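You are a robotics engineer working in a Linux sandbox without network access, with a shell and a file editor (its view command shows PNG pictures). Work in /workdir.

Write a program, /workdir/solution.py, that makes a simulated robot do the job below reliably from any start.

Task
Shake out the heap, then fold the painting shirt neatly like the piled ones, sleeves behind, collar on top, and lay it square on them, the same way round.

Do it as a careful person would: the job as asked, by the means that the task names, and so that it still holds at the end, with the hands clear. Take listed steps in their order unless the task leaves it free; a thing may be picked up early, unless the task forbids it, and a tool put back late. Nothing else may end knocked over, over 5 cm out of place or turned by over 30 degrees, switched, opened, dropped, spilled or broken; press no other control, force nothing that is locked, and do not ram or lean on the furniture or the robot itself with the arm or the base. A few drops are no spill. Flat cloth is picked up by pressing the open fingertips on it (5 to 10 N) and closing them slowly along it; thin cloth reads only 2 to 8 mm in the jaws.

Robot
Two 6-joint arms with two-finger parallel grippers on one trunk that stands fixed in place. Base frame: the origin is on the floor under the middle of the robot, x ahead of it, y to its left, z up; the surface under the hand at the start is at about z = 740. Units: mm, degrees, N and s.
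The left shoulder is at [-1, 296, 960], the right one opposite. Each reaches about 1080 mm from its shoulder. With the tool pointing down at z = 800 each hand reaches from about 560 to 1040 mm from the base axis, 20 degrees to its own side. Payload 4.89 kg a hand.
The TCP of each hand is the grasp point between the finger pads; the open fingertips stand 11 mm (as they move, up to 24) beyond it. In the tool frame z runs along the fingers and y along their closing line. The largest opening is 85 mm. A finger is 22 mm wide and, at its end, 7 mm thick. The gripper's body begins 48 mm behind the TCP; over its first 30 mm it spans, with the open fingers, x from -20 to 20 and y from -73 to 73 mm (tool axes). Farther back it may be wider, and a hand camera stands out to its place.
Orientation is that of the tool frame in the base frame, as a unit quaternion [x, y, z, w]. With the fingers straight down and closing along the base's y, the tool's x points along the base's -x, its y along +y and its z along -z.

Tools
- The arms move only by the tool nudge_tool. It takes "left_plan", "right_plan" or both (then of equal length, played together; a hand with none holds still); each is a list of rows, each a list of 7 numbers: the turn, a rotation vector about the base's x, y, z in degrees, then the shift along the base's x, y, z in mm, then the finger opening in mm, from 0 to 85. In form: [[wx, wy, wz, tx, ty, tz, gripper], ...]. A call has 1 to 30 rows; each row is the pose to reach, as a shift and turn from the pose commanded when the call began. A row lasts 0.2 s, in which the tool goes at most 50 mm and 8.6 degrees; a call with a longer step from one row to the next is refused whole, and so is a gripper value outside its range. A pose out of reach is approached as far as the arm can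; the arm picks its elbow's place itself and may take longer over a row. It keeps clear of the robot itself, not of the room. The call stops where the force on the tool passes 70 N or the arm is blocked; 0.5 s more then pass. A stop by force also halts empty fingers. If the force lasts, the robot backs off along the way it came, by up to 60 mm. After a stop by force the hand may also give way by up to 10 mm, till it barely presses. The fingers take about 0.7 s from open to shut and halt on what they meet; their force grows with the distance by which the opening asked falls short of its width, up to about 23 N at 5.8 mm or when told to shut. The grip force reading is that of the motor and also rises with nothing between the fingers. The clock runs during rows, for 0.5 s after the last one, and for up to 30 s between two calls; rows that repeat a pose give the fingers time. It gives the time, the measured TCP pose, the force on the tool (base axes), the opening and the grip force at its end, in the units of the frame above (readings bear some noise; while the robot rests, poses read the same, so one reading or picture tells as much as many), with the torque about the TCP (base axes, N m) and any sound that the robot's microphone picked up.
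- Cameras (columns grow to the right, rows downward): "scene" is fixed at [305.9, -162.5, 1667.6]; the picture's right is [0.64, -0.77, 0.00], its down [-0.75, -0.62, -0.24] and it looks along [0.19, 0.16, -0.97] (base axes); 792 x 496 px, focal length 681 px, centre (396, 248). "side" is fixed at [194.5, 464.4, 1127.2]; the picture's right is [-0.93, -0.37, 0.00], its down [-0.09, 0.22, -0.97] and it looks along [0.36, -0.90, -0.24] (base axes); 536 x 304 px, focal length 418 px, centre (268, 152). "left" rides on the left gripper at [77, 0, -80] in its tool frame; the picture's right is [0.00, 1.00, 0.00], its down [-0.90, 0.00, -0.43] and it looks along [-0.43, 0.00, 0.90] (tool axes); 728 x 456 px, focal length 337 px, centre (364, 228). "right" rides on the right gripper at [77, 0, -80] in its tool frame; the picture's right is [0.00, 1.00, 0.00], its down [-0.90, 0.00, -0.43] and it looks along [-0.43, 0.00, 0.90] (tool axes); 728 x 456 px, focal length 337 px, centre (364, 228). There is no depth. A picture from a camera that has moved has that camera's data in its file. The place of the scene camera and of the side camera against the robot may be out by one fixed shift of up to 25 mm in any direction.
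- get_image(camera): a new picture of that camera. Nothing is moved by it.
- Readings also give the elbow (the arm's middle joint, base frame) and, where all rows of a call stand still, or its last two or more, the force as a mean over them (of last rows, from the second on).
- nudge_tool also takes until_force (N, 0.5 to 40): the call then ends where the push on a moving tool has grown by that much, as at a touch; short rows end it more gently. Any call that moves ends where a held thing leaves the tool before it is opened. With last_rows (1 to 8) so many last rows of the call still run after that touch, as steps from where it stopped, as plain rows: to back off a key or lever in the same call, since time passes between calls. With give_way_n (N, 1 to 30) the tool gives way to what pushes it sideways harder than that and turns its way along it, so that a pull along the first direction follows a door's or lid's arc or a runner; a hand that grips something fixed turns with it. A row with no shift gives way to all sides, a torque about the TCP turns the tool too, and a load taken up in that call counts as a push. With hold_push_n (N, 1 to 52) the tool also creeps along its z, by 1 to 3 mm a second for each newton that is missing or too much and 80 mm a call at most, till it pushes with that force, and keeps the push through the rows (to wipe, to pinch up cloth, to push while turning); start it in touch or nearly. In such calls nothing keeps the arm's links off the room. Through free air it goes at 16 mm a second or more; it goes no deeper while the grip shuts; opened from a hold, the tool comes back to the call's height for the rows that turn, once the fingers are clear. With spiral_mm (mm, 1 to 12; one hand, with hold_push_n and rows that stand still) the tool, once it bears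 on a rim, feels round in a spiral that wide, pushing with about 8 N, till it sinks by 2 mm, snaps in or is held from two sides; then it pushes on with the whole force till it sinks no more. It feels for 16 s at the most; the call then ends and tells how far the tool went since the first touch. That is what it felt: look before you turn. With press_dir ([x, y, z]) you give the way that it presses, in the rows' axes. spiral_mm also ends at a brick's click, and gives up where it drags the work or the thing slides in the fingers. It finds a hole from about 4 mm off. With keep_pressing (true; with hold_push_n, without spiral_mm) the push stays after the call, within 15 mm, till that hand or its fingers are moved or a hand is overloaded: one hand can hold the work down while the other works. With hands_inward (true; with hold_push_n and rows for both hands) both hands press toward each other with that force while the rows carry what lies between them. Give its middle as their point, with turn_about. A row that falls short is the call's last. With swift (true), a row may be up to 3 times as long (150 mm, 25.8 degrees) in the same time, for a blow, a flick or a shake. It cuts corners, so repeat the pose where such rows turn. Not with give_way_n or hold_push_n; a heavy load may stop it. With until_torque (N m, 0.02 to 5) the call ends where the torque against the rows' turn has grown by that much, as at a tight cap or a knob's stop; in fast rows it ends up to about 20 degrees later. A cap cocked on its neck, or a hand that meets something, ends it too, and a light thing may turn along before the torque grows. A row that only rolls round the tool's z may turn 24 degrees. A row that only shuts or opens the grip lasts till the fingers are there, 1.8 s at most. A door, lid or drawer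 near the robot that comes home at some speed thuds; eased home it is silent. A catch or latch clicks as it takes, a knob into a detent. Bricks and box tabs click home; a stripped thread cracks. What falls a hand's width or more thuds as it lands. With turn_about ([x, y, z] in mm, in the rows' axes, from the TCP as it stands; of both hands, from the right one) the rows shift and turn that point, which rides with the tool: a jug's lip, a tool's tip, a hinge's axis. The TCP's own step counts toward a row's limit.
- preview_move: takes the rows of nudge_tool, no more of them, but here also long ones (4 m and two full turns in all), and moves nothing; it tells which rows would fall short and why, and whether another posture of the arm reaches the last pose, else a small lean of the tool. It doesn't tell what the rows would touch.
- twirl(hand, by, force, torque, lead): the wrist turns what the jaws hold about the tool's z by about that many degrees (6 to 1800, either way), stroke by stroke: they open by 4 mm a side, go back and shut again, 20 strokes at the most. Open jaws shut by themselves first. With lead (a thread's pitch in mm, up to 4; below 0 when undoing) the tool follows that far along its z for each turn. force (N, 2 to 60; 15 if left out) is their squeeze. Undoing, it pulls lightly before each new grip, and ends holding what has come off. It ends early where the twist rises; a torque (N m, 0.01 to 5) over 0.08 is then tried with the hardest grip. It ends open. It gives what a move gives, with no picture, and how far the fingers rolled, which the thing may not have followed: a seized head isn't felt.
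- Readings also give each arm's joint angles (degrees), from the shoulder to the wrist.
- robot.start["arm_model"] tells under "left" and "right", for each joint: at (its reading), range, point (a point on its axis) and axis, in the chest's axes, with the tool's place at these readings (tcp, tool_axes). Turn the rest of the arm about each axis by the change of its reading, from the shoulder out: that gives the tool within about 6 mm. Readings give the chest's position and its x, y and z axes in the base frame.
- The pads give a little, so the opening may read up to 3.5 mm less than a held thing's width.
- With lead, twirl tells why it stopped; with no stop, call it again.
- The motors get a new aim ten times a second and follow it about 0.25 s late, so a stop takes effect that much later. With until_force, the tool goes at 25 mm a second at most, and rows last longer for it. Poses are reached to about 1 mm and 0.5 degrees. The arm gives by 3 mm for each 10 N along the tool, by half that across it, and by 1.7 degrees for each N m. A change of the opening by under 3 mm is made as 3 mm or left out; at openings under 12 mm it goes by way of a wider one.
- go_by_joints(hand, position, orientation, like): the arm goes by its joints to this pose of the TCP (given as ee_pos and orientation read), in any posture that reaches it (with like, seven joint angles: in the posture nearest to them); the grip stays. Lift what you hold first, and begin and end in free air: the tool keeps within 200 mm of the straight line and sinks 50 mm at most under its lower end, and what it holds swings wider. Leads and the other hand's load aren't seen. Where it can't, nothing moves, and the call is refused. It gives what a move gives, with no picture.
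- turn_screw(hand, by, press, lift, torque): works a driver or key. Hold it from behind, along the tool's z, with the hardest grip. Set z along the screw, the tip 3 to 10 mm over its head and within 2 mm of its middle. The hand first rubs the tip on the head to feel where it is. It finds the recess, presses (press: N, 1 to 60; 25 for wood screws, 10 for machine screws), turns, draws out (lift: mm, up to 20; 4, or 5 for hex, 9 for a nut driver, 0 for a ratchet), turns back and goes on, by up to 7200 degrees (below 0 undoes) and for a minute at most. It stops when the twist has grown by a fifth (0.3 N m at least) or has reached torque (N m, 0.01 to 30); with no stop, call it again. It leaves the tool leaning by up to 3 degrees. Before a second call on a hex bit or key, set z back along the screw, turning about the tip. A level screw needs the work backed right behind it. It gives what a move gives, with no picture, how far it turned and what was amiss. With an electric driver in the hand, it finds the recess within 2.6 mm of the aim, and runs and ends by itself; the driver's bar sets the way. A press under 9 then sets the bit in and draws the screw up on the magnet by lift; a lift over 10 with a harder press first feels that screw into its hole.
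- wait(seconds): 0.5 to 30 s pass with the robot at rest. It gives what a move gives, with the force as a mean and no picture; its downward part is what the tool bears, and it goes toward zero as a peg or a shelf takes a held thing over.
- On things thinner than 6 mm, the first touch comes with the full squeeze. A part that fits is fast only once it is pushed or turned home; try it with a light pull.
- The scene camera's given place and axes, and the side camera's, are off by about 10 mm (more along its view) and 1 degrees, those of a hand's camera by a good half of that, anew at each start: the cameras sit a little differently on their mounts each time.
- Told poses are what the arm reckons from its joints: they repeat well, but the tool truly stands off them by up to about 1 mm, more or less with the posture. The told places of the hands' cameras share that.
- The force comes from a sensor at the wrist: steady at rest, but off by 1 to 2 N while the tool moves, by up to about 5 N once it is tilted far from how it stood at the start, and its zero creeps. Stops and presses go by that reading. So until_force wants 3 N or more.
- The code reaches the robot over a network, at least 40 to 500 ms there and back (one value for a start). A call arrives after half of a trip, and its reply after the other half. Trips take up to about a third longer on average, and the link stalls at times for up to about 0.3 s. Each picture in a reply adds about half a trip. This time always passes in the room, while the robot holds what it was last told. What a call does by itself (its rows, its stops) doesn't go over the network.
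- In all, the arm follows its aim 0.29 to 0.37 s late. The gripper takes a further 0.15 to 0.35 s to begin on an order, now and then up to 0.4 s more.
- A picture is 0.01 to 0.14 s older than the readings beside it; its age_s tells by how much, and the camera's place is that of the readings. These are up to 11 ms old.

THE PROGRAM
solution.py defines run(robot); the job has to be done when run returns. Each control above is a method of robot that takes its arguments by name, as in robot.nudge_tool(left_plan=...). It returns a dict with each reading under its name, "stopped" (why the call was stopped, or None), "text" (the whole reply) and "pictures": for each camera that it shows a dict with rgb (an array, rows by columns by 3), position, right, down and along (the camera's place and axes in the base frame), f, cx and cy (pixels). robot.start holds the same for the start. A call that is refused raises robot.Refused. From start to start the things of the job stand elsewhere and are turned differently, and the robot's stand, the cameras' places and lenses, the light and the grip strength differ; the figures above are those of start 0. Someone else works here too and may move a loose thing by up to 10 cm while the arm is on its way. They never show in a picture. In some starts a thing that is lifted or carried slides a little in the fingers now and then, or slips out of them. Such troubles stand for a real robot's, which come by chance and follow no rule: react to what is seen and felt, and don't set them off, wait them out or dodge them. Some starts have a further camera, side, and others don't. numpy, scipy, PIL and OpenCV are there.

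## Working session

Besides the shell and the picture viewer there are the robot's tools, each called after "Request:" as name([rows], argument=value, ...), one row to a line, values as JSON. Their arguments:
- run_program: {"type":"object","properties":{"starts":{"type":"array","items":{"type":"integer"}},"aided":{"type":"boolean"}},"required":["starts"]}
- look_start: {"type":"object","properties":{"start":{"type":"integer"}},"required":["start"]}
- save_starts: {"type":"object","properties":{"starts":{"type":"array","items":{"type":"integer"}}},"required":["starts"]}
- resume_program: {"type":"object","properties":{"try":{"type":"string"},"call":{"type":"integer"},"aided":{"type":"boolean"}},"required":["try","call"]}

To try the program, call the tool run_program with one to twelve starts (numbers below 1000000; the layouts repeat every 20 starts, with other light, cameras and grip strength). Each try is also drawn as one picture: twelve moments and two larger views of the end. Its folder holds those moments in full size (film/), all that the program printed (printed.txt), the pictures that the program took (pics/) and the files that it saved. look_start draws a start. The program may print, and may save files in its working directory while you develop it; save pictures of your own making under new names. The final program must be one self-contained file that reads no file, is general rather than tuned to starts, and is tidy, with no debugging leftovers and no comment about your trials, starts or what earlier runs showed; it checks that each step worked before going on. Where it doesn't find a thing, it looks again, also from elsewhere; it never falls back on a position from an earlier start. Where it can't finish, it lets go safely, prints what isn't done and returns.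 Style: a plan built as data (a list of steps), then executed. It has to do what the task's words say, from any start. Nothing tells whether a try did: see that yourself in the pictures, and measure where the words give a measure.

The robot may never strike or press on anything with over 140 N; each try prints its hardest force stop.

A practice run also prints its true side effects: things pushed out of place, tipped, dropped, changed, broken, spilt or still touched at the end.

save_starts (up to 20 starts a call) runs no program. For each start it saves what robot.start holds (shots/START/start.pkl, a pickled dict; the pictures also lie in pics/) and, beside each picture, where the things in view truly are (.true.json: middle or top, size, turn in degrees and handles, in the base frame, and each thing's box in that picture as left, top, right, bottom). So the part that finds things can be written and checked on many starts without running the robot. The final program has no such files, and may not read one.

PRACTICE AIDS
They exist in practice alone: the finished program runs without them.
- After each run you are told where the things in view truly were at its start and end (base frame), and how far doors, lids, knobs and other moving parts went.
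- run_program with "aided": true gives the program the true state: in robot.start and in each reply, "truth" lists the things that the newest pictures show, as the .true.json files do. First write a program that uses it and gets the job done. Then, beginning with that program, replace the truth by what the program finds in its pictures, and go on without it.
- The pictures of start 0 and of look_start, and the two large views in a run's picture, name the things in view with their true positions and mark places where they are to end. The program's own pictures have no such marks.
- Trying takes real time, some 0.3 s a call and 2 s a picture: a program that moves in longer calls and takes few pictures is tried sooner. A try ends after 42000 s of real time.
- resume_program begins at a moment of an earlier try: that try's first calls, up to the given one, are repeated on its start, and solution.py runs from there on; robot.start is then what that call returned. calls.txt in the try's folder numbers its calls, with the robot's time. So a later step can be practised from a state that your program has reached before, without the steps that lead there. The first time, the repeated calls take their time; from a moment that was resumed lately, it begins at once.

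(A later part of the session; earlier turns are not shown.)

Request:
run_program(starts=[0,5,11,16,19,1,9,18,2,3,4,7], aided=true)

```text
start 0: the program ran to its end; ended at 87 s after 67 calls; force stops 0; side effects: none; picture: runs/023_start0/film.png
truly, at the start (base frame, mm): yellow painting shirt middle [467.0, -179.0, 772.0], its own corners (two of the hem, then the upper outer ends) [[546.0, -174.0, 741.0], [474.0, -183.0, 741.0], [418.0, -81.0, 741.0], [522.0, -256.0, 741.0]], the middle of its top edge [383.0, -157.0, 745.0], 20% lying open; folded painting shirt middle [446.0, -648.0, 771.0], turned -104.0 degrees; folded painting shirt middle [456.0, -648.0, 750.0], turned -107.0 degrees
truly, at the end (base frame, mm): yellow painting shirt middle [453.0, 28.0, 750.0], its own corners (two of the hem, then the upper outer ends) [[574.0, -136.0, 747.0], [283.0, -96.0, 751.0], [300.0, 114.0, 750.0], [675.0, 80.0, 745.0]], the middle of its top edge [460.0, 142.0, 742.0], 62% lying open
[ WARN:0@26.071] global loadsave.cpp:1063 imwrite_ Unsupported depth image for selected encoder is fallbacked to CV_8U.
Not done: shake the shirt out and spread it face down (the cloth is out of reach)

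start 5: the program ran to its end; ended at 122 s after 75 calls; force stops 0; side effects: none; picture: runs/023_start5/film.png
truly, at the start (base frame, mm): yellow painting shirt middle [473.0, -211.0, 772.0], its own corners (two of the hem, then the upper outer ends) [[394.0, -215.0, 741.0], [466.0, -207.0, 741.0], [523.0, -309.0, 741.0], [418.0, -134.0, 741.0]], the middle of its top edge [557.0, -233.0, 745.0], 20% lying open; folded painting shirt middle [466.0, -688.0, 771.0], turned -114.0 degrees; folded painting shirt middle [475.0, -684.0, 750.0], turned -117.0 degrees
truly, at the end (base frame, mm): yellow painting shirt middle [474.0, -36.0, 747.0], its own corners (two of the hem, then the upper outer ends) [[675.0, 38.0, 750.0], [711.0, -147.0, 749.0], [400.0, -158.0, 741.0], [390.0, -2.0, 758.0]], the middle of its top edge [285.0, -11.0, 742.0], 68% lying open
[ WARN:0@29.223] global loadsave.cpp:1063 imwrite_ Unsupported depth image for selected encoder is fallbacked to CV_8U.
Not done: fold in the left side (the side did not fold straight)

start 11: the program ran to its end; ended at 136 s after 80 calls; force stops 0; side effects: shirt is still touched; picture: runs/023_start11/film.png
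truly, at the start (base frame, mm): yellow painting shirt middle [423.0, -111.0, 772.0], its own corners (two of the hem, then the upper outer ends) [[344.0, -115.0, 741.0], [416.0, -107.0, 741.0], [472.0, -209.0, 741.0], [368.0, -34.0, 741.0]], the middle of its top edge [507.0, -133.0, 745.0], 20% lying open; folded painting shirt middle [405.0, -538.0, 771.0], turned -121.0 degrees; folded painting shirt middle [413.0, -536.0, 750.0], turned -123.0 degrees
truly, at the end (base frame, mm): yellow painting shirt middle [490.0, -29.0, 746.0], its own corners (two of the hem, then the upper outer ends) [[713.0, 49.0, 750.0], [711.0, -149.0, 741.0], [399.0, -151.0, 741.0], [426.0, -50.0, 755.0]], the middle of its top edge [288.0, -2.0, 742.0], 72% lying open; folded painting shirt middle [413.0, -536.0, 750.0], turned -123.0 degrees; folded painting shirt middle [405.0, -538.0, 771.0], turned -121.0 degrees
[ WARN:0@30.792] global loadsave.cpp:1063 imwrite_ Unsupported depth image for selected encoder is fallbacked to CV_8U.
Not done: fold in the right side (the right hand does not hold the cloth)

start 16: the program ran to its end; ended at 91 s after 67 calls; force stops 1, the hardest at 70 N; side effects: shirt is still touched; picture: runs/023_start16/film.png
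truly, at the start (base frame, mm): yellow painting shirt middle [417.0, -129.0, 772.0], its own corners (two of the hem, then the upper outer ends) [[496.0, -125.0, 741.0], [424.0, -133.0, 741.0], [368.0, -31.0, 741.0], [472.0, -206.0, 741.0]], the middle of its top edge [333.0, -107.0, 745.0], 20% lying open; folded painting shirt middle [416.0, -637.0, 771.0], turned -98.0 degrees; folded painting shirt middle [426.0, -640.0, 750.0], turned -101.0 degrees
truly, at the end (base frame, mm): yellow painting shirt middle [466.0, 30.0, 751.0], its own corners (two of the hem, then the upper outer ends) [[614.0, -97.0, 765.0], [318.0, -83.0, 771.0], [309.0, 98.0, 741.0], [669.0, 87.0, 754.0]], the middle of its top edge [467.0, 145.0, 742.0], 56% lying open
[ WARN:0@25.140] global loadsave.cpp:1063 imwrite_ Unsupported depth image for selected encoder is fallbacked to CV_8U.
Not done: shake the shirt out and spread it face down (stopped in row 6 (right hand): the force on the tool passed its limit at 70 N (the readings are from after the stop); the commanded pose is now the measured one)

start 19: the program ran to its end; ended at 126 s after 65 calls; force stops 0; side effects: shirt is still touched; picture: runs/023_start19/film.png
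truly, at the start (base frame, mm): yellow painting shirt middle [417.0, -229.0, 772.0], its own corners (two of the hem, then the upper outer ends) [[496.0, -225.0, 741.0], [424.0, -233.0, 741.0], [368.0, -131.0, 741.0], [472.0, -306.0, 741.0]], the middle of its top edge [333.0, -207.0, 745.0], 20% lying open; folded painting shirt middle [374.0, -635.0, 771.0], turned -118.0 degrees; folded painting shirt middle [382.0, -632.0, 750.0], turned -120.0 degrees
truly, at the end (base frame, mm): yellow painting shirt middle [465.0, 28.0, 751.0], its own corners (two of the hem, then the upper outer ends) [[623.0, -77.0, 748.0], [306.0, -72.0, 744.0], [280.0, 103.0, 741.0], [683.0, 76.0, 759.0]], the middle of its top edge [458.0, 144.0, 742.0], 53% lying open
[ WARN:0@36.713] global loadsave.cpp:1063 imwrite_ Unsupported depth image for selected encoder is fallbacked to CV_8U.
Not done: shake the shirt out and spread it face down (the left hand does not hold the cloth)

start 1: the program ran to its end; ended at 81 s after 55 calls; force stops 0; side effects: shirt is still touched; picture: runs/023_start1/film.png
truly, at the start (base frame, mm): yellow painting shirt middle [417.0, -129.0, 772.0], its own corners (two of the hem, then the upper outer ends) [[496.0, -124.0, 741.0], [424.0, -133.0, 741.0], [368.0, -31.0, 741.0], [472.0, -206.0, 741.0]], the middle of its top edge [333.0, -107.0, 745.0], 20% lying open; folded painting shirt middle [409.0, -575.0, 771.0], turned -74.0 degrees; folded painting shirt middle [419.0, -563.0, 750.0], turned -77.0 degrees
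truly, at the end (base frame, mm): yellow painting shirt middle [620.0, 114.0, 909.0], its own corners (two of the hem, then the upper outer ends) [[620.0, 123.0, 1201.0], [555.0, 179.0, 924.0], [598.0, 25.0, 741.0], [671.0, 97.0, 842.0]], the middle of its top edge [715.0, 157.0, 749.0], 14% lying open
[ WARN:0@27.258] global loadsave.cpp:1063 imwrite_ Unsupported depth image for selected encoder is fallbacked to CV_8U.
Not done: shake the shirt out and spread it face down (stopped in row 12 (left hand): the held thing left the tool; the commanded pose is now the measured one)

start 9: the program ran to its end; ended at 275 s after 139 calls; force stops 0; side effects: shirt is still touched; picture: runs/023_start9/film.png
truly, at the start (base frame, mm): yellow painting shirt middle [417.0, -129.0, 772.0], its own corners (two of the hem, then the upper outer ends) [[496.0, -124.0, 741.0], [424.0, -133.0, 741.0], [368.0, -31.0, 741.0], [472.0, -206.0, 741.0]], the middle of its top edge [333.0, -107.0, 745.0], 20% lying open; folded painting shirt middle [329.0, -493.0, 771.0], turned -82.0 degrees; folded painting shirt middle [341.0, -483.0, 750.0], turned -85.0 degrees
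truly, at the end (base frame, mm): yellow painting shirt middle [392.0, -10.0, 753.0], its own corners (two of the hem, then the upper outer ends) [[302.0, 3.0, 749.0], [315.0, -70.0, 756.0], [362.0, 20.0, 752.0], [367.0, -39.0, 747.0]], the middle of its top edge [273.0, -18.0, 748.0], 28% lying open; folded painting shirt middle [341.0, -483.0, 750.0], turned -85.0 degrees; folded painting shirt middle [329.0, -493.0, 771.0], turned -82.0 degrees
[ WARN:0@30.041] global loadsave.cpp:1063 imwrite_ Unsupported depth image for selected encoder is fallbacked to CV_8U.
Not done: lay the shirt on the pile (the left hand does not hold the cloth)

start 18: the program ran to its end; ended at 116 s after 68 calls; force stops 0; side effects: shirt is still touched; picture: runs/023_start18/film.png
truly, at the start (base frame, mm): yellow painting shirt middle [417.0, -229.0, 772.0], its own corners (two of the hem, then the upper outer ends) [[496.0, -224.0, 741.0], [424.0, -233.0, 741.0], [368.0, -131.0, 741.0], [472.0, -306.0, 741.0]], the middle of its top edge [333.0, -207.0, 745.0], 20% lying open; folded painting shirt middle [400.0, -629.0, 771.0], turned -80.0 degrees; folded painting shirt middle [411.0, -617.0, 750.0], turned -82.0 degrees
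truly, at the end (base frame, mm): yellow painting shirt middle [465.0, 33.0, 751.0], its own corners (two of the hem, then the upper outer ends) [[611.0, -71.0, 745.0], [313.0, -82.0, 749.0], [323.0, 65.0, 745.0], [659.0, 99.0, 748.0]], the middle of its top edge [467.0, 146.0, 742.0], 54% lying open
[ WARN:0@32.560] global loadsave.cpp:1063 imwrite_ Unsupported depth image for selected encoder is fallbacked to CV_8U.
Not done: shake the shirt out and spread it face down (the left hand does not hold the cloth)

start 2: the program ran to its end; ended at 230 s after 125 calls; force stops 0; side effects: none; picture: runs/023_start2/film.png
truly, at the start (base frame, mm): yellow painting shirt middle [417.0, -129.0, 772.0], its own corners (two of the hem, then the upper outer ends) [[496.0, -125.0, 741.0], [424.0, -133.0, 741.0], [368.0, -31.0, 741.0], [472.0, -206.0, 741.0]], the middle of its top edge [333.0, -107.0, 745.0], 20% lying open; folded painting shirt middle [403.0, -513.0, 771.0], turned -56.0 degrees; folded painting shirt middle [408.0, -508.0, 750.0], turned -59.0 degrees
truly, at the end (base frame, mm): yellow painting shirt middle [522.0, -2.0, 748.0], its own corners (two of the hem, then the upper outer ends) [[678.0, 160.0, 756.0], [685.0, -121.0, 763.0], [448.0, -160.0, 741.0], [436.0, 166.0, 750.0]], the middle of its top edge [322.0, -9.0, 744.0], 78% lying open; folded painting shirt middle [403.0, -513.0, 771.0], turned -56.0 degrees; folded painting shirt middle [408.0, -508.0, 750.0], turned -59.0 degrees
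[ WARN:0@28.647] global loadsave.cpp:1063 imwrite_ Unsupported depth image for selected encoder is fallbacked to CV_8U.
Not done: shake the shirt out and spread it face down (the shirt does not lie flat)

start 3: the program ran to its end; ended at 93 s after 67 calls; force stops 1, the hardest at 75 N; side effects: shirt is still touched; picture: runs/023_start3/film.png
truly, at the start (base frame, mm): yellow painting shirt middle [417.0, -129.0, 772.0], its own corners (two of the hem, then the upper outer ends) [[496.0, -124.0, 741.0], [424.0, -133.0, 741.0], [368.0, -31.0, 741.0], [472.0, -206.0, 741.0]], the middle of its top edge [333.0, -107.0, 745.0], 20% lying open; folded painting shirt middle [382.0, -560.0, 771.0], turned -75.0 degrees; folded painting shirt middle [392.0, -548.0, 750.0], turned -78.0 degrees
truly, at the end (base frame, mm): yellow painting shirt middle [464.0, 28.0, 753.0], its own corners (two of the hem, then the upper outer ends) [[603.0, -92.0, 757.0], [318.0, -85.0, 762.0], [270.0, 95.0, 746.0], [667.0, 81.0, 750.0]], the middle of its top edge [455.0, 149.0, 742.0], 53% lying open; folded painting shirt middle [392.0, -548.0, 750.0], turned -78.0 degrees; folded painting shirt middle [382.0, -560.0, 771.0], turned -75.0 degrees
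[ WARN:0@25.278] global loadsave.cpp:1063 imwrite_ Unsupported depth image for selected encoder is fallbacked to CV_8U.
Not done: shake the shirt out and spread it face down (stopped in row 6 (right hand): the force on the tool passed its limit at 75 N (the readings are from after the stop); the commanded pose is now the measured one)

start 4: the program ran to its end; ended at 210 s after 124 calls; force stops 0; side effects: none; picture: runs/023_start4/film.png
truly, at the start (base frame, mm): yellow painting shirt middle [417.0, -129.0, 772.0], its own corners (two of the hem, then the upper outer ends) [[496.0, -124.0, 741.0], [424.0, -133.0, 741.0], [368.0, -31.0, 741.0], [472.0, -206.0, 741.0]], the middle of its top edge [333.0, -107.0, 745.0], 20% lying open; folded painting shirt middle [355.0, -460.0, 771.0], turned -85.0 degrees; folded painting shirt middle [367.0, -452.0, 750.0], turned -87.0 degrees
truly, at the end (base frame, mm): yellow painting shirt middle [513.0, -1.0, 746.0], its own corners (two of the hem, then the upper outer ends) [[705.0, 141.0, 754.0], [704.0, -133.0, 761.0], [447.0, -150.0, 741.0], [449.0, 189.0, 741.0]], the middle of its top edge [306.0, -6.0, 748.0], 84% lying open; folded painting shirt middle [355.0, -460.0, 771.0], turned -85.0 degrees; folded painting shirt middle [367.0, -452.0, 750.0], turned -87.0 degrees
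[ WARN:0@25.967] global loadsave.cpp:1063 imwrite_ Unsupported depth image for selected encoder is fallbacked to CV_8U.
Not done: shake the shirt out and spread it face down (the shirt does not lie flat)

start 7: the program ran to its end; ended at 122 s after 75 calls; force stops 0; side effects: none; picture: runs/023_start7/film.png
truly, at the start (base frame, mm): yellow painting shirt middle [423.0, -111.0, 772.0], its own corners (two of the hem, then the upper outer ends) [[344.0, -115.0, 741.0], [416.0, -107.0, 741.0], [472.0, -209.0, 741.0], [368.0, -34.0, 741.0]], the middle of its top edge [507.0, -133.0, 745.0], 20% lying open; folded painting shirt middle [356.0, -473.0, 771.0], turned -92.0 degrees; folded painting shirt middle [366.0, -472.0, 750.0], turned -95.0 degrees
truly, at the end (base frame, mm): yellow painting shirt middle [468.0, -45.0, 748.0], its own corners (two of the hem, then the upper outer ends) [[606.0, -45.0, 753.0], [709.0, -129.0, 748.0], [401.0, -163.0, 741.0], [385.0, -7.0, 777.0]], the middle of its top edge [281.0, -25.0, 742.0], 63% lying open
[ WARN:0@27.207] global loadsave.cpp:1063 imwrite_ Unsupported depth image for selected encoder is fallbacked to CV_8U.
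Not done: fold in the left side (the side did not fold straight)
```

```bash
cd /workdir && for n in 0 16 3 19 18 1; do echo "=== $n"; cut -c1-260 runs/023_start$n/log.txt | tail -n +5; done
```

```text
=== 0
   truth [[546, -174, 741], [474, -183, 741], [418, -81, 741], [522, -256, 741]] [383, -157, 745] 0.2 851.0
   truth [[546, -174, 741], [474, -183, 741], [418, -81, 741], [522, -256, 741]] [383, -157, 745] 0.2 851.0
   truth [[546, -174, 741], [474, -183, 741], [418, -81, 741], [522, -256, 741]] [383, -157, 745] 0.2 851.0
   truth [[546, -174, 741], [474, -183, 741], [418, -81, 741], [522, -256, 741]] [383, -157, 745] 0.2 851.0
   truth [[546, -174, 741], [474, -183, 741], [418, -81, 741], [522, -256, 741]] [383, -157, 745] 0.2 851.0
   mount 7 [-2.14, 0.53, -1.45, -0.64, -0.71, -0.07] [[416.4, -597.9, 776.6], [410.1, -623.8, 774.8], [403.7, -649.8, 773.8], [397.1, -675.7, 775.8]] 0.2
   pile [557.8, -674.2] -13.9 775.3
== shake the shirt out and spread it face down 20.5
   truth [[546, -174, 741], [474, -183, 741], [418, -81, 741], [522, -256, 741]] [383, -157, 745] 0.2 851.0
   hem None 3.6
   truth [[546, -174, 741], [474, -183, 741], [418, -81, 741], [522, -256, 741]] [383, -157, 745] 0.2 851.0
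   ends [417.8, -65.7] [537.0, -278.0]
   choice 12
[pinched] t=33.1  l:[425, -79, 745, -61, -6, 11] F[0.1, 1.7, 8.1] g2.9 r:[531, -266, 742, 119, 6, -11] F[-0.1, -0.7, 6.0] g2.9
[taut] t=41.4 stopped in row 9 (right hand): the force on the tool changed by as much as was asked; the  l:[500, 259, 1107, -90, 0, 0] F[0.2, -3.1, -0.9] g2.9 r:[501, -258, 1106, 90, 0, 0] F[1.1, 3.6, -0.7] g2.9
   choice 0
[laid] t=48.0  l:[340, 254, 766, -90, 0, 0] F[0.0, -1.4, -1.3] g2.9 r:[340, -255, 766, 90, 0, 0] F[0.5, 2.4, -0.2] g2.9
   truth [[566, -137, 742], [591, 166, 742], [350, 275, 749], [328, -176, 742]] [397, 35, 742] 0.7 771.0
   hem [[570.8, -137.7], [593.3, 162.4]] 0.7
   by hem [-0.1, -1.0] True 85.7
   choice 35
[pinched] t=63.0  l:[583, 152, 744, -94, 35, -3] F[-1.1, 2.1, 9.7] g1.6 r:[566, -125, 745, -94, 35, -3] F[-0.8, -1.4, 8.1] g2.1
[taut] t=68.4  l:[500, 146, 1203, -90, 0, 0] F[0.2, -0.2, -0.9] g1.6 r:[500, -146, 1203, -90, 0, 0] F[0.5, 0.4, -0.9] g2.1
   choice 38
[laid] t=76.4  l:[319, -70, 752, 0, 0, -38] F[0.7, 0.2, 0.8] g1.6 r:[611, -70, 751, 0, 0, -38] F[-0.5, -0.5, -1.0] g2.1
   truth [[574, -136, 747], [283, -96, 751], [300, 114, 750], [675, 80, 745]] [460, 142, 742] 0.6 777.0
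   hem [[281.6, -94.2], [576.9, -139.3]] 1.2
   by hem None False -8.7
   preview left hand would fall short: row 1, 2 (row 1: the arm would meet the other arm; short by 139.0 mm and 11.0 degrees; no clear posture reaches the last p
   preview left hand would fall short: row 1, 2 (row 1: the arm would meet the other arm; short by 121.0 mm and 8.0 degrees; no clear posture reaches the last po
   preview left hand would fall short: row 1, 2 (row 1: the arm would meet the other arm; short by 101.0 mm and 6.0 degrees; no clear posture reaches the last po
   preview left hand would fall short: row 1, 2 (row 1: the arm would meet the other arm; short by 81.0 mm and 4.0 degrees; no clear posture reaches the last pos
   preview left hand would fall short: row 1, 2 (row 1: the arm would meet the other arm; short by 52.0 mm and 1.0 degrees; no clear posture reaches the last pos
   preview left hand would fall short: row 1, 2 (row 1: the arm would meet the other arm; short by 20.0 mm and 0.0 degrees; another posture of the arm reaches th
TROUBLE the cloth is out of reach
=== 16
   truth [[496, -125, 741], [424, -133, 741], [368, -31, 741], [472, -206, 741]] [333, -107, 745] 0.2 851.0
   truth [[496, -125, 741], [424, -133, 741], [368, -31, 741], [472, -206, 741]] [333, -107, 745] 0.2 851.0
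   truth [[496, -125, 741], [424, -133, 741], [368, -31, 741], [472, -206, 741]] [333, -107, 745] 0.2 851.0
   truth [[496, -125, 741], [424, -133, 741], [368, -31, 741], [472, -206, 741]] [333, -107, 745] 0.2 851.0
   truth [[496, -125, 741], [424, -133, 741], [368, -31, 741], [472, -206, 741]] [333, -107, 745] 0.2 851.0
   mount 7 [3.43, -2.47, 0.24, 0.41, -0.9, 0.2] [[380.8, -589.7, 776.4], [377.4, -616.1, 774.6], [373.7, -642.6, 773.6], [370.0, -669.0, 775.6]] 0.2
   pile [529.5, -650.3] -7.8 775.1
== shake the shirt out and spread it face down 19.1
   truth [[496, -125, 741], [424, -133, 741], [368, -31, 741], [472, -206, 741]] [333, -107, 745] 0.2 851.0
   hem None 3.6
   truth [[496, -125, 741], [424, -133, 741], [368, -31, 741], [472, -206, 741]] [333, -107, 745] 0.2 851.0
   ends [367.0, -16.0] [485.9, -226.2]
   choice 12
[pinched] t=31.2  l:[374, -29, 744, -61, -6, 11] F[-0.6, -0.3, 6.6] g2.4 r:[480, -214, 743, 119, 6, -10] F[1.0, -1.0, 6.6] g2.8
[taut] t=39.3 stopped in row 9 (left hand): the force on the tool changed by as much as was asked; the c l:[501, 259, 1107, -90, 0, 0] F[-0.3, -4.7, -1.1] g2.4 r:[500, -259, 1107, 90, 0, 0] F[0.1, 3.9, -0.3] g2.8
   choice 0
[laid] t=45.8  l:[340, 255, 766, -90, 0, 0] F[-0.5, -2.6, -1.1] g2.4 r:[340, -255, 767, 90, 0, 0] F[0.5, 1.8, -0.1] g2.8
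   truth [[573, -144, 742], [590, 165, 742], [349, 260, 741], [302, -192, 748]] [408, 23, 742] 0.7 765.0
   hem [[574.7, -143.4], [587.0, 160.1]] 0.5
   by hem [-0.1, -1.0] True 87.7
   choice 35
[pinched] t=61.8  l:[580, 148, 746, -92, 35, -1] F[0.7, -0.9, 5.8] g1.6 r:[568, -131, 744, -93, 35, -2] F[0.0, 0.0, 6.4] g1.6
[taut] t=67.1  l:[501, 146, 1203, -90, 0, 0] F[0.4, -1.0, -1.0] g1.6 r:[500, -145, 1203, -90, 0, 0] F[-0.1, 0.4, -0.3] g1.6
   choice 38
[laid] t=75.0  l:[319, -70, 751, 0, 0, -38] F[-0.2, 0.7, -0.3] g1.6 r:[610, -70, 751, 0, 0, -38] F[0.4, -1.0, -2.4] g1.6
   truth [[613, -102, 764], [318, -84, 771], [309, 98, 741], [669, 87, 754]] [467, 145, 742] 0.6 791.0
   hem [[320.5, -87.3], [625.4, -107.2]] 1.2
   by hem None False -3.7
   preview left hand would fall short: row 1, 2 (row 1: the arm would meet the other arm; short by 57.0 mm and 5.0 degrees; another posture of the arm reaches th
   preview left hand would fall short: row 1 (row 1: the arm would meet the other arm; short by 31.0 mm and 2.0 degrees; another posture of the arm reaches the l
   choice 25
[STOPPED] t=91.4 stopped in row 6 (right hand): the force on the tool passed its limit at 70 N (the reading l:[613, -121, 748, -4, -2, -24] F[-1.2, 0.7, 1.6] g30.0 r:[331, -104, 748, -4, -2, -25] F[0.2, -3.3, 1.9] g30.0
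TROUBLE stopped in row 6 (right hand): the force on the tool passed its limit at 70 N (the readings are from after the stop); the commanded pose is now the measured one
=== 3
   truth [[496, -124, 741], [424, -133, 741], [368, -31, 741], [472, -206, 741]] [333, -107, 745] 0.2 851.0
   truth [[496, -124, 741], [424, -133, 741], [368, -31, 741], [472, -206, 741]] [333, -107, 745] 0.2 851.0
   truth [[496, -124, 741], [424, -133, 741], [368, -31, 741], [472, -206, 741]] [333, -107, 745] 0.2 851.0
   truth [[496, -124, 741], [424, -133, 741], [368, -31, 741], [472, -206, 741]] [333, -107, 745] 0.2 851.0
   truth [[496, -124, 741], [424, -133, 741], [368, -31, 741], [472, -206, 741]] [333, -107, 745] 0.2 851.0
   mount 7 [2.3, -0.4, -4.32, 0.14, -0.1, 0.4] [[330.5, -530.7, 776.0], [337.7, -556.5, 774.1], [344.7, -582.3, 773.1], [351.6, -608.2, 775.1]] 0.2
   pile [491.2, -528.5] 15.2 774.6
== shake the shirt out and spread it face down 19.1
   truth [[496, -124, 741], [424, -133, 741], [368, -31, 741], [472, -206, 741]] [333, -107, 745] 0.2 851.0
   hem None 3.6
   truth [[496, -124, 741], [424, -133, 741], [368, -31, 741], [472, -206, 741]] [333, -107, 745] 0.2 851.0
   ends [367.2, -14.8] [486.7, -225.7]
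   choice 12
[pinched] t=34.6  l:[374, -27, 744, -60, -6, 10] F[-1.3, 0.5, 5.2] g2.0 r:[480, -214, 742, 119, 6, -10] F[-1.9, 0.5, 8.1] g3.5
[taut] t=42.4  l:[501, 259, 1107, -90, 0, 0] F[-0.2, -2.9, -1.2] g2.0 r:[501, -259, 1107, 90, 0, 0] F[-0.1, 3.5, -0.3] g3.3
   choice 0
[laid] t=48.9  l:[339, 259, 766, -90, 0, 0] F[0.0, -3.0, -0.8] g2.0 r:[340, -259, 766, 90, 0, 0] F[0.6, 2.4, 0.5] g3.3
   truth [[595, -151, 742], [560, 149, 742], [290, 163, 741], [351, -269, 742]] [404, -47, 742] 0.7 775.0
   hem [[598.3, -154.6], [561.1, 146.1]] 0.6
   by hem [0.3, -1.0] True 97.0
   choice 35
[pinched] t=63.8  l:[555, 133, 743, -83, 35, 5] F[-3.2, 0.2, 7.5] g1.5 r:[592, -144, 743, -83, 35, 4] F[-2.2, -0.6, 9.0] g1.5
[taut] t=69.2  l:[500, 145, 1203, -90, 0, 0] F[-1.4, -0.6, -0.6] g1.5 r:[500, -146, 1203, -90, 0, 0] F[0.2, 0.6, 0.1] g1.5
   choice 38
[laid] t=77.0  l:[318, -70, 751, 0, 0, -38] F[0.5, -0.1, -1.4] g1.5 r:[611, -71, 752, 0, 0, -38] F[0.1, 0.9, -1.0] g1.5
   truth [[602, -98, 759], [319, -85, 762], [270, 95, 746], [667, 81, 750]] [455, 149, 742] 0.5 789.0
   hem [[318.1, -93.9], [616.5, -105.1]] 0.6
   by hem None False -2.1
   preview left hand would fall short: row 1, 2 (row 1: the arm would meet the other arm; short by 54.0 mm and 4.0 degrees; another posture of the arm reaches th
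   preview left hand would fall short: row 1, 2 (row 1: the arm would meet the other arm; short by 28.0 mm and 2.0 degrees; another posture of the arm reaches th
   choice 25
[STOPPED] t=93.4 stopped in row 6 (right hand): the force on the tool passed its limit at 75 N (the reading l:[605, -122, 748, -2, -1, -25] F[0.2, -0.4, -0.6] g29.7 r:[330, -110, 748, -2, -1, -24] F[-0.3, -0.2, 3.2] g30.4
TROUBLE stopped in row 6 (right hand): the force on the tool passed its limit at 75 N (the readings are from after the stop); the commanded pose is now the measured one
=== 19
   truth [[496, -225, 741], [424, -233, 741], [368, -131, 741], [472, -306, 741]] [333, -207, 745] 0.2 851.0
   truth [[496, -225, 741], [424, -233, 741], [368, -131, 741], [472, -306, 741]] [333, -207, 745] 0.2 851.0
   truth [[496, -225, 741], [424, -233, 741], [368, -131, 741], [472, -306, 741]] [333, -207, 745] 0.2 851.0
   truth [[496, -225, 741], [424, -233, 741], [368, -131, 741], [472, -306, 741]] [333, -207, 745] 0.2 851.0
   truth [[496, -225, 741], [424, -233, 741], [368, -131, 741], [472, -306, 741]] [333, -207, 745] 0.2 851.0
   mount 7 [-2.45, -5.85, 1.29, 0.3, -0.24, 0.29] [[356.6, -579.2, 777.0], [344.7, -603.0, 775.1], [332.4, -626.8, 774.0], [320.1, -650.4, 775.9]] 0.1
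   pile [476.8, -685.8] -27.2 775.5
== shake the shirt out and spread it face down 32.3
   truth [[496, -225, 741], [424, -233, 741], [368, -131, 741], [472, -306, 741]] [333, -207, 745] 0.2 851.0
   hem None 3.6
   truth [[496, -225, 741], [424, -233, 741], [368, -131, 741], [472, -306, 741]] [333, -207, 745] 0.2 851.0
   ends [368.0, -114.8] [486.9, -326.2]
   choice 12
[pinched] t=49.1  l:[375, -127, 744, -61, -6, 11] F[-1.1, 0.9, 7.3] g2.2 r:[480, -314, 743, 119, 6, -11] F[-0.2, 0.1, 5.9] g3.0
[taut] t=58.5  l:[500, 259, 1106, -90, 0, 0] F[-0.2, -4.0, -0.4] g2.2 r:[500, -260, 1106, 90, 0, 0] F[0.6, 3.5, -0.3] g3.0
   choice 0
[laid] t=66.5  l:[341, 259, 767, -90, 0, 0] F[-0.1, -2.9, 0.1] g2.2 r:[341, -259, 767, 90, 0, 0] F[0.5, 2.9, 0.0] g3.0
   truth [[551, -143, 742], [611, 159, 742], [356, 293, 741], [285, -150, 741]] [399, 53, 742] 0.7 780.0
   hem [[553.1, -139.9], [611.8, 158.4]] 0.5
   by hem [-0.2, -1.0] True 78.9
   choice 35
[pinched] t=85.7  l:[602, 149, 744, -101, 35, -7] F[-1.9, -0.1, 6.7] g1.9 r:[547, -126, 744, -101, 35, -7] F[-0.6, -1.8, 8.1] g1.9
[taut] t=92.5  l:[501, 145, 1203, -90, 0, 0] F[-0.3, -0.7, -0.5] g1.9 r:[500, -146, 1203, -90, 0, 0] F[0.2, 0.3, -0.3] g1.9
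   choice 38
[laid] t=101.7  l:[319, -69, 751, 0, 0, -38] F[0.6, 0.1, 0.4] g1.5 r:[610, -70, 752, 0, 0, -38] F[-0.7, 0.3, 2.0] g1.9
   truth [[620, -90, 763], [310, -80, 753], [280, 103, 741], [683, 76, 759]] [458, 144, 742] 0.5 785.0
   hem [[311.9, -79.1], [631.5, -85.9]] 1.0
   by hem None False -1.2
   choice 35
[pinched] t=125.9  l:[620, -83, 742, -1, -1, -35] F[-0.7, 1.6, 7.6] g0.0 r:[323, -72, 744, -1, -1, -35] F[0.1, 0.5, 5.8] g0.0
TROUBLE the left hand does not hold the cloth
=== 18
   truth [[496, -224, 741], [424, -233, 741], [368, -131, 741], [472, -306, 741]] [333, -207, 745] 0.2 851.0
   truth [[496, -224, 741], [424, -233, 741], [368, -131, 741], [472, -306, 741]] [333, -207, 745] 0.2 851.0
   truth [[496, -224, 741], [424, -233, 741], [368, -131, 741], [472, -306, 741]] [333, -207, 745] 0.2 851.0
   truth [[496, -224, 741], [424, -233, 741], [368, -131, 741], [472, -306, 741]] [333, -207, 745] 0.2 851.0
   truth [[496, -224, 741], [424, -233, 741], [368, -131, 741], [472, -306, 741]] [333, -207, 745] 0.2 851.0
   mount 7 [-3.27, -0.42, -0.66, -0.12, -0.02, -0.17] [[351.6, -595.4, 776.7], [357.0, -621.6, 774.7], [362.2, -647.8, 773.6], [367.2, -674.1, 775.5]] 0.2
   pile [512.0, -604.5] 11.2 775.1
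== shake the shirt out and spread it face down 28.4
   truth [[496, -224, 741], [424, -233, 741], [368, -131, 741], [472, -306, 741]] [333, -207, 745] 0.2 851.0
   hem None 3.6
   truth [[496, -224, 741], [424, -233, 741], [368, -131, 741], [472, -306, 741]] [333, -207, 745] 0.2 851.0
   ends [365.6, -114.9] [486.8, -325.1]
   choice 12
[pinched] t=43.3  l:[372, -127, 744, -60, -6, 11] F[-1.4, 1.0, 7.4] g2.9 r:[480, -313, 742, 120, 6, -10] F[1.7, -0.8, 5.3] g2.9
[taut] t=52.2  l:[500, 260, 1107, -90, 0, 0] F[-0.5, -4.1, -0.4] g2.9 r:[501, -259, 1106, 90, 0, 0] F[-0.2, 4.1, -0.2] g2.9
   choice 0
[laid] t=59.5  l:[340, 260, 766, -90, 0, 0] F[0.1, -3.2, 0.3] g2.9 r:[340, -260, 767, 90, 0, 0] F[0.2, 3.4, 0.0] g2.9
   truth [[606, -145, 742], [532, 155, 749], [281, 140, 747], [344, -270, 754]] [410, -63, 742] 0.7 772.0
   truth [[606, -145, 742], [532, 155, 749], [281, 140, 747], [344, -270, 754]] [410, -63, 742] 0.7 772.0
   hem [[608.5, -145.7], [529.7, 154.3]] 0.4
   by hem [0.3, -1.0] True 104.7
   choice 35
[pinched] t=79.7  l:[527, 141, 744, -75, 34, 9] F[-0.6, -0.9, 7.3] g1.5 r:[599, -136, 743, -75, 34, 9] F[-0.6, -0.8, 8.5] g2.0
[taut] t=85.8  l:[500, 145, 1203, -90, 0, 0] F[0.1, -0.4, -0.4] g1.5 r:[500, -146, 1203, -90, 0, 0] F[0.1, 0.8, -0.7] g1.5
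   choice 38
[laid] t=94.5  l:[319, -70, 750, 0, 0, -38] F[-1.1, -1.7, 0.3] g1.5 r:[611, -70, 751, 0, 0, -38] F[1.6, -0.1, -0.8] g1.5
   truth [[610, -86, 754], [315, -89, 753], [323, 65, 745], [658, 99, 748]] [467, 146, 742] 0.6 781.0
   hem [[316.9, -89.0], [615.3, -85.4]] 0.4
   by hem None False 0.7
   preview left hand would fall short: row 1 (row 1: the arm would meet the other arm; short by 10.0 mm and 1.0 degrees; another posture of the arm reaches the l
   choice 30
[pinched] t=115.3  l:[603, -79, 742, 1, 1, -30] F[-2.2, -1.1, 8.6] g0.0 r:[329, -79, 744, 0, 0, -30] F[1.3, 0.2, 6.8] g2.4
TROUBLE the left hand does not hold the cloth
=== 1
   truth [[496, -124, 741], [424, -133, 741], [368, -31, 741], [472, -206, 741]] [333, -107, 745] 0.2 851.0
   truth [[496, -124, 741], [424, -133, 741], [368, -31, 741], [472, -206, 741]] [333, -107, 745] 0.2 851.0
   truth [[496, -124, 741], [424, -133, 741], [368, -31, 741], [472, -206, 741]] [333, -107, 745] 0.2 851.0
   truth [[496, -124, 741], [424, -133, 741], [368, -31, 741], [472, -206, 741]] [333, -107, 745] 0.2 851.0
   truth [[496, -124, 741], [424, -133, 741], [368, -31, 741], [472, -206, 741]] [333, -107, 745] 0.2 851.0
   mount 7 [2.98, 4.41, 0.85, 0.1, 0.28, 0.5] [[357.5, -545.6, 776.5], [365.2, -571.2, 774.8], [372.7, -596.9, 773.7], [380.0, -622.7, 775.6]] 0.7
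   pile [518.1, -540.4] 16.3 775.1
== shake the shirt out and spread it face down 21.5
   truth [[496, -124, 741], [424, -133, 741], [368, -31, 741], [472, -206, 741]] [333, -107, 745] 0.2 851.0
   hem None 3.6
   truth [[496, -124, 741], [424, -133, 741], [368, -31, 741], [472, -206, 741]] [333, -107, 745] 0.2 851.0
   ends [366.0, -12.8] [484.9, -224.2]
   choice 12
[pinched] t=37.6  l:[373, -26, 743, -61, -6, 11] F[-1.4, 0.8, 7.2] g2.4 r:[478, -212, 742, 119, 6, -11] F[-1.6, 0.7, 6.4] g3.2
[taut] t=46.1 stopped in row 9 (right hand): the force on the tool changed by as much as was asked; the  l:[499, 259, 1107, -90, 0, 0] F[-0.4, -3.7, -0.4] g2.4 r:[500, -259, 1106, 90, 0, 0] F[0.0, 3.5, -0.7] g3.2
   choice 0
[laid] t=52.8  l:[340, 255, 767, -90, 0, 0] F[-0.2, -2.3, 0.1] g2.4 r:[340, -255, 767, 90, 0, 0] F[-0.1, 1.8, 0.2] g3.2
   truth [[590, -154, 742], [559, 163, 742], [302, 180, 741], [348, -268, 752]] [409, -38, 742] 0.7 771.0
   hem [[590.7, -150.7], [556.1, 161.1]] 0.7
   by hem [0.3, -1.0] True 96.3
   choice 35
[pinched] t=69.7  l:[552, 148, 745, -84, 35, 4] F[-1.1, -0.2, 6.5] g1.6 r:[584, -139, 745, -84, 35, 4] F[0.1, 0.7, 6.4] g1.6
[taut] t=75.5  l:[500, 146, 1203, -90, 0, 0] F[-0.4, -0.5, -0.1] g1.2 r:[500, -146, 1203, -90, 0, 0] F[0.1, 0.4, 0.1] g1.6
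   choice 38
[STOPPED] t=81.0 stopped in row 12 (left hand): the held thing left the tool; the commanded pose is now the l:[326, 131, 1203, -3, 0, -19] F[0.0, -0.2, -0.2] g0.0 r:[606, 120, 1204, -3, 0, -19] F[-0.2, 0.0, -0.5] g1.6
TROUBLE stopped in row 12 (left hand): the held thing left the tool; the commanded pose is now the measured one
```

```bash
cd /workdir && cat montage.py last.py sheet.py | head -60; ls runs/023_start9 runs/023_start9/pics | head -70
```

```text
import sys, cv2, numpy as np
def montage(files, out, cols=4, w=480, labels=None):
    ims=[]
    for i,f in enumerate(files):
        im=cv2.imread(f) if isinstance(f,str) else f
        if im is None: im=np.zeros((300,480,3),np.uint8)
        h=int(im.shape[0]*w/im.shape[1])
        im=cv2.resize(im,(w,h),interpolation=cv2.INTER_AREA)
        lab=labels[i] if labels else (f[-28:] if isinstance(f,str) else str(i))
        cv2.putText(im,lab,(4,14),cv2.FONT_HERSHEY_SIMPLEX,0.45,(0,0,0),3)
        cv2.putText(im,lab,(4,14),cv2.FONT_HERSHEY_SIMPLEX,0.45,(0,255,255),1)
        ims.append(im)
    H=max(i.shape[0] for i in ims)
    ims=[np.pad(i,((0,H-i.shape[0]),(0,0),(0,0))) for i in ims]
    while len(ims)%cols: ims.append(np.zeros_like(ims[0]))
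    cv2.imwrite(out,np.vstack([np.hstack(ims[i:i+cols]) for i in range(0,len(ims),cols)]))
if __name__=='__main__':
    montage(sys.argv[4:],sys.argv[1],int(sys.argv[2]),int(sys.argv[3]))
import glob,sys,os
from montage import montage
d=sys.argv[1]; n=int(sys.argv[2]); cols=int(sys.argv[3]) if len(sys.argv)>3 else 3
fs=sorted(glob.glob(f'runs/{d}/pics/*.png'),key=lambda f:int(os.path.basename(f).split('_')[0]))[-n:]
montage(fs,'tmp/m.png',cols,min(728,1800//cols),[os.path.basename(f) for f in fs])
import sys,glob,os
from geo import *
from montage import montage
def tile(f,x=(230,830),y=(-300,300),s=1.5):
    p=load_pic(f)
    if p['along'][2]<-0.88 and p['position'][2]>1000 and 'scene' not in f: return ortho(p,z=745,x=x,y=y,s=s,grid=False)
    im=p['rgb'][:,:,::-1]; H,W=im.shape[:2]; o=np.zeros((W,W,3),np.uint8); o[(W-H)//2:(W-H)//2+H]=im; return o
if __name__=='__main__':
    cols,w=int(sys.argv[1]),int(sys.argv[2]); ims=[];labs=[]
    for d in sys.argv[3:]:
        sl=slice(None)
        if ':' in d: d,a,bb=d.split(':'); sl=slice(int(a) if a else None,int(bb) if bb else None)
        fs=[f for f in sorted(glob.glob(f'runs/{d}/pics/*.png'),key=lambda f:int(os.path.basename(f).split('_')[0])) if '/000_' not in f][sl]
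        for f in fs: ims.append(tile(f)); labs.append(d.replace('start','')+' '+os.path.basename(f)[:-4])
        while len(ims)%cols: ims.append(np.zeros((10,10,3),np.uint8)); labs.append('')
    montage(ims,'tmp/m.png',cols,w,labs)
runs/023_start9:
calls.txt
film
film.png
log.txt
pics
printed.txt
solution.py
top01.jpg
top02.jpg
top03.jpg
top04.jpg
top05.jpg
top06.jpg
top07.jpg
top08.jpg
top09.jpg

runs/023_start9/pics:
000_left.json
000_left.png
000_right.json
000_right.png
000_scene.json
000_scene.png
000_side.json
000_side.png
003_right.json
003_right.png
007_right.json
007_right.png
010_right.json
010_right.png
014_right.json
014_right.png
018_right.json
018_right.png
022_right.json
022_right.png
026_right.json
026_right.png
030_right.json
030_right.png
032_right.json
032_right.png
052_right.json
052_right.png
054_right.json
054_right.png
076_right.json
076_right.png
095_right.json
095_right.png
098_right.json
098_right.png
116_right.json
116_right.png
119_right.json
119_right.png
133_right.json
133_right.png
135_right.json
135_right.png
149_right.json
149_right.png
162_right.json
162_right.png
165_right.json
165_right.png
```

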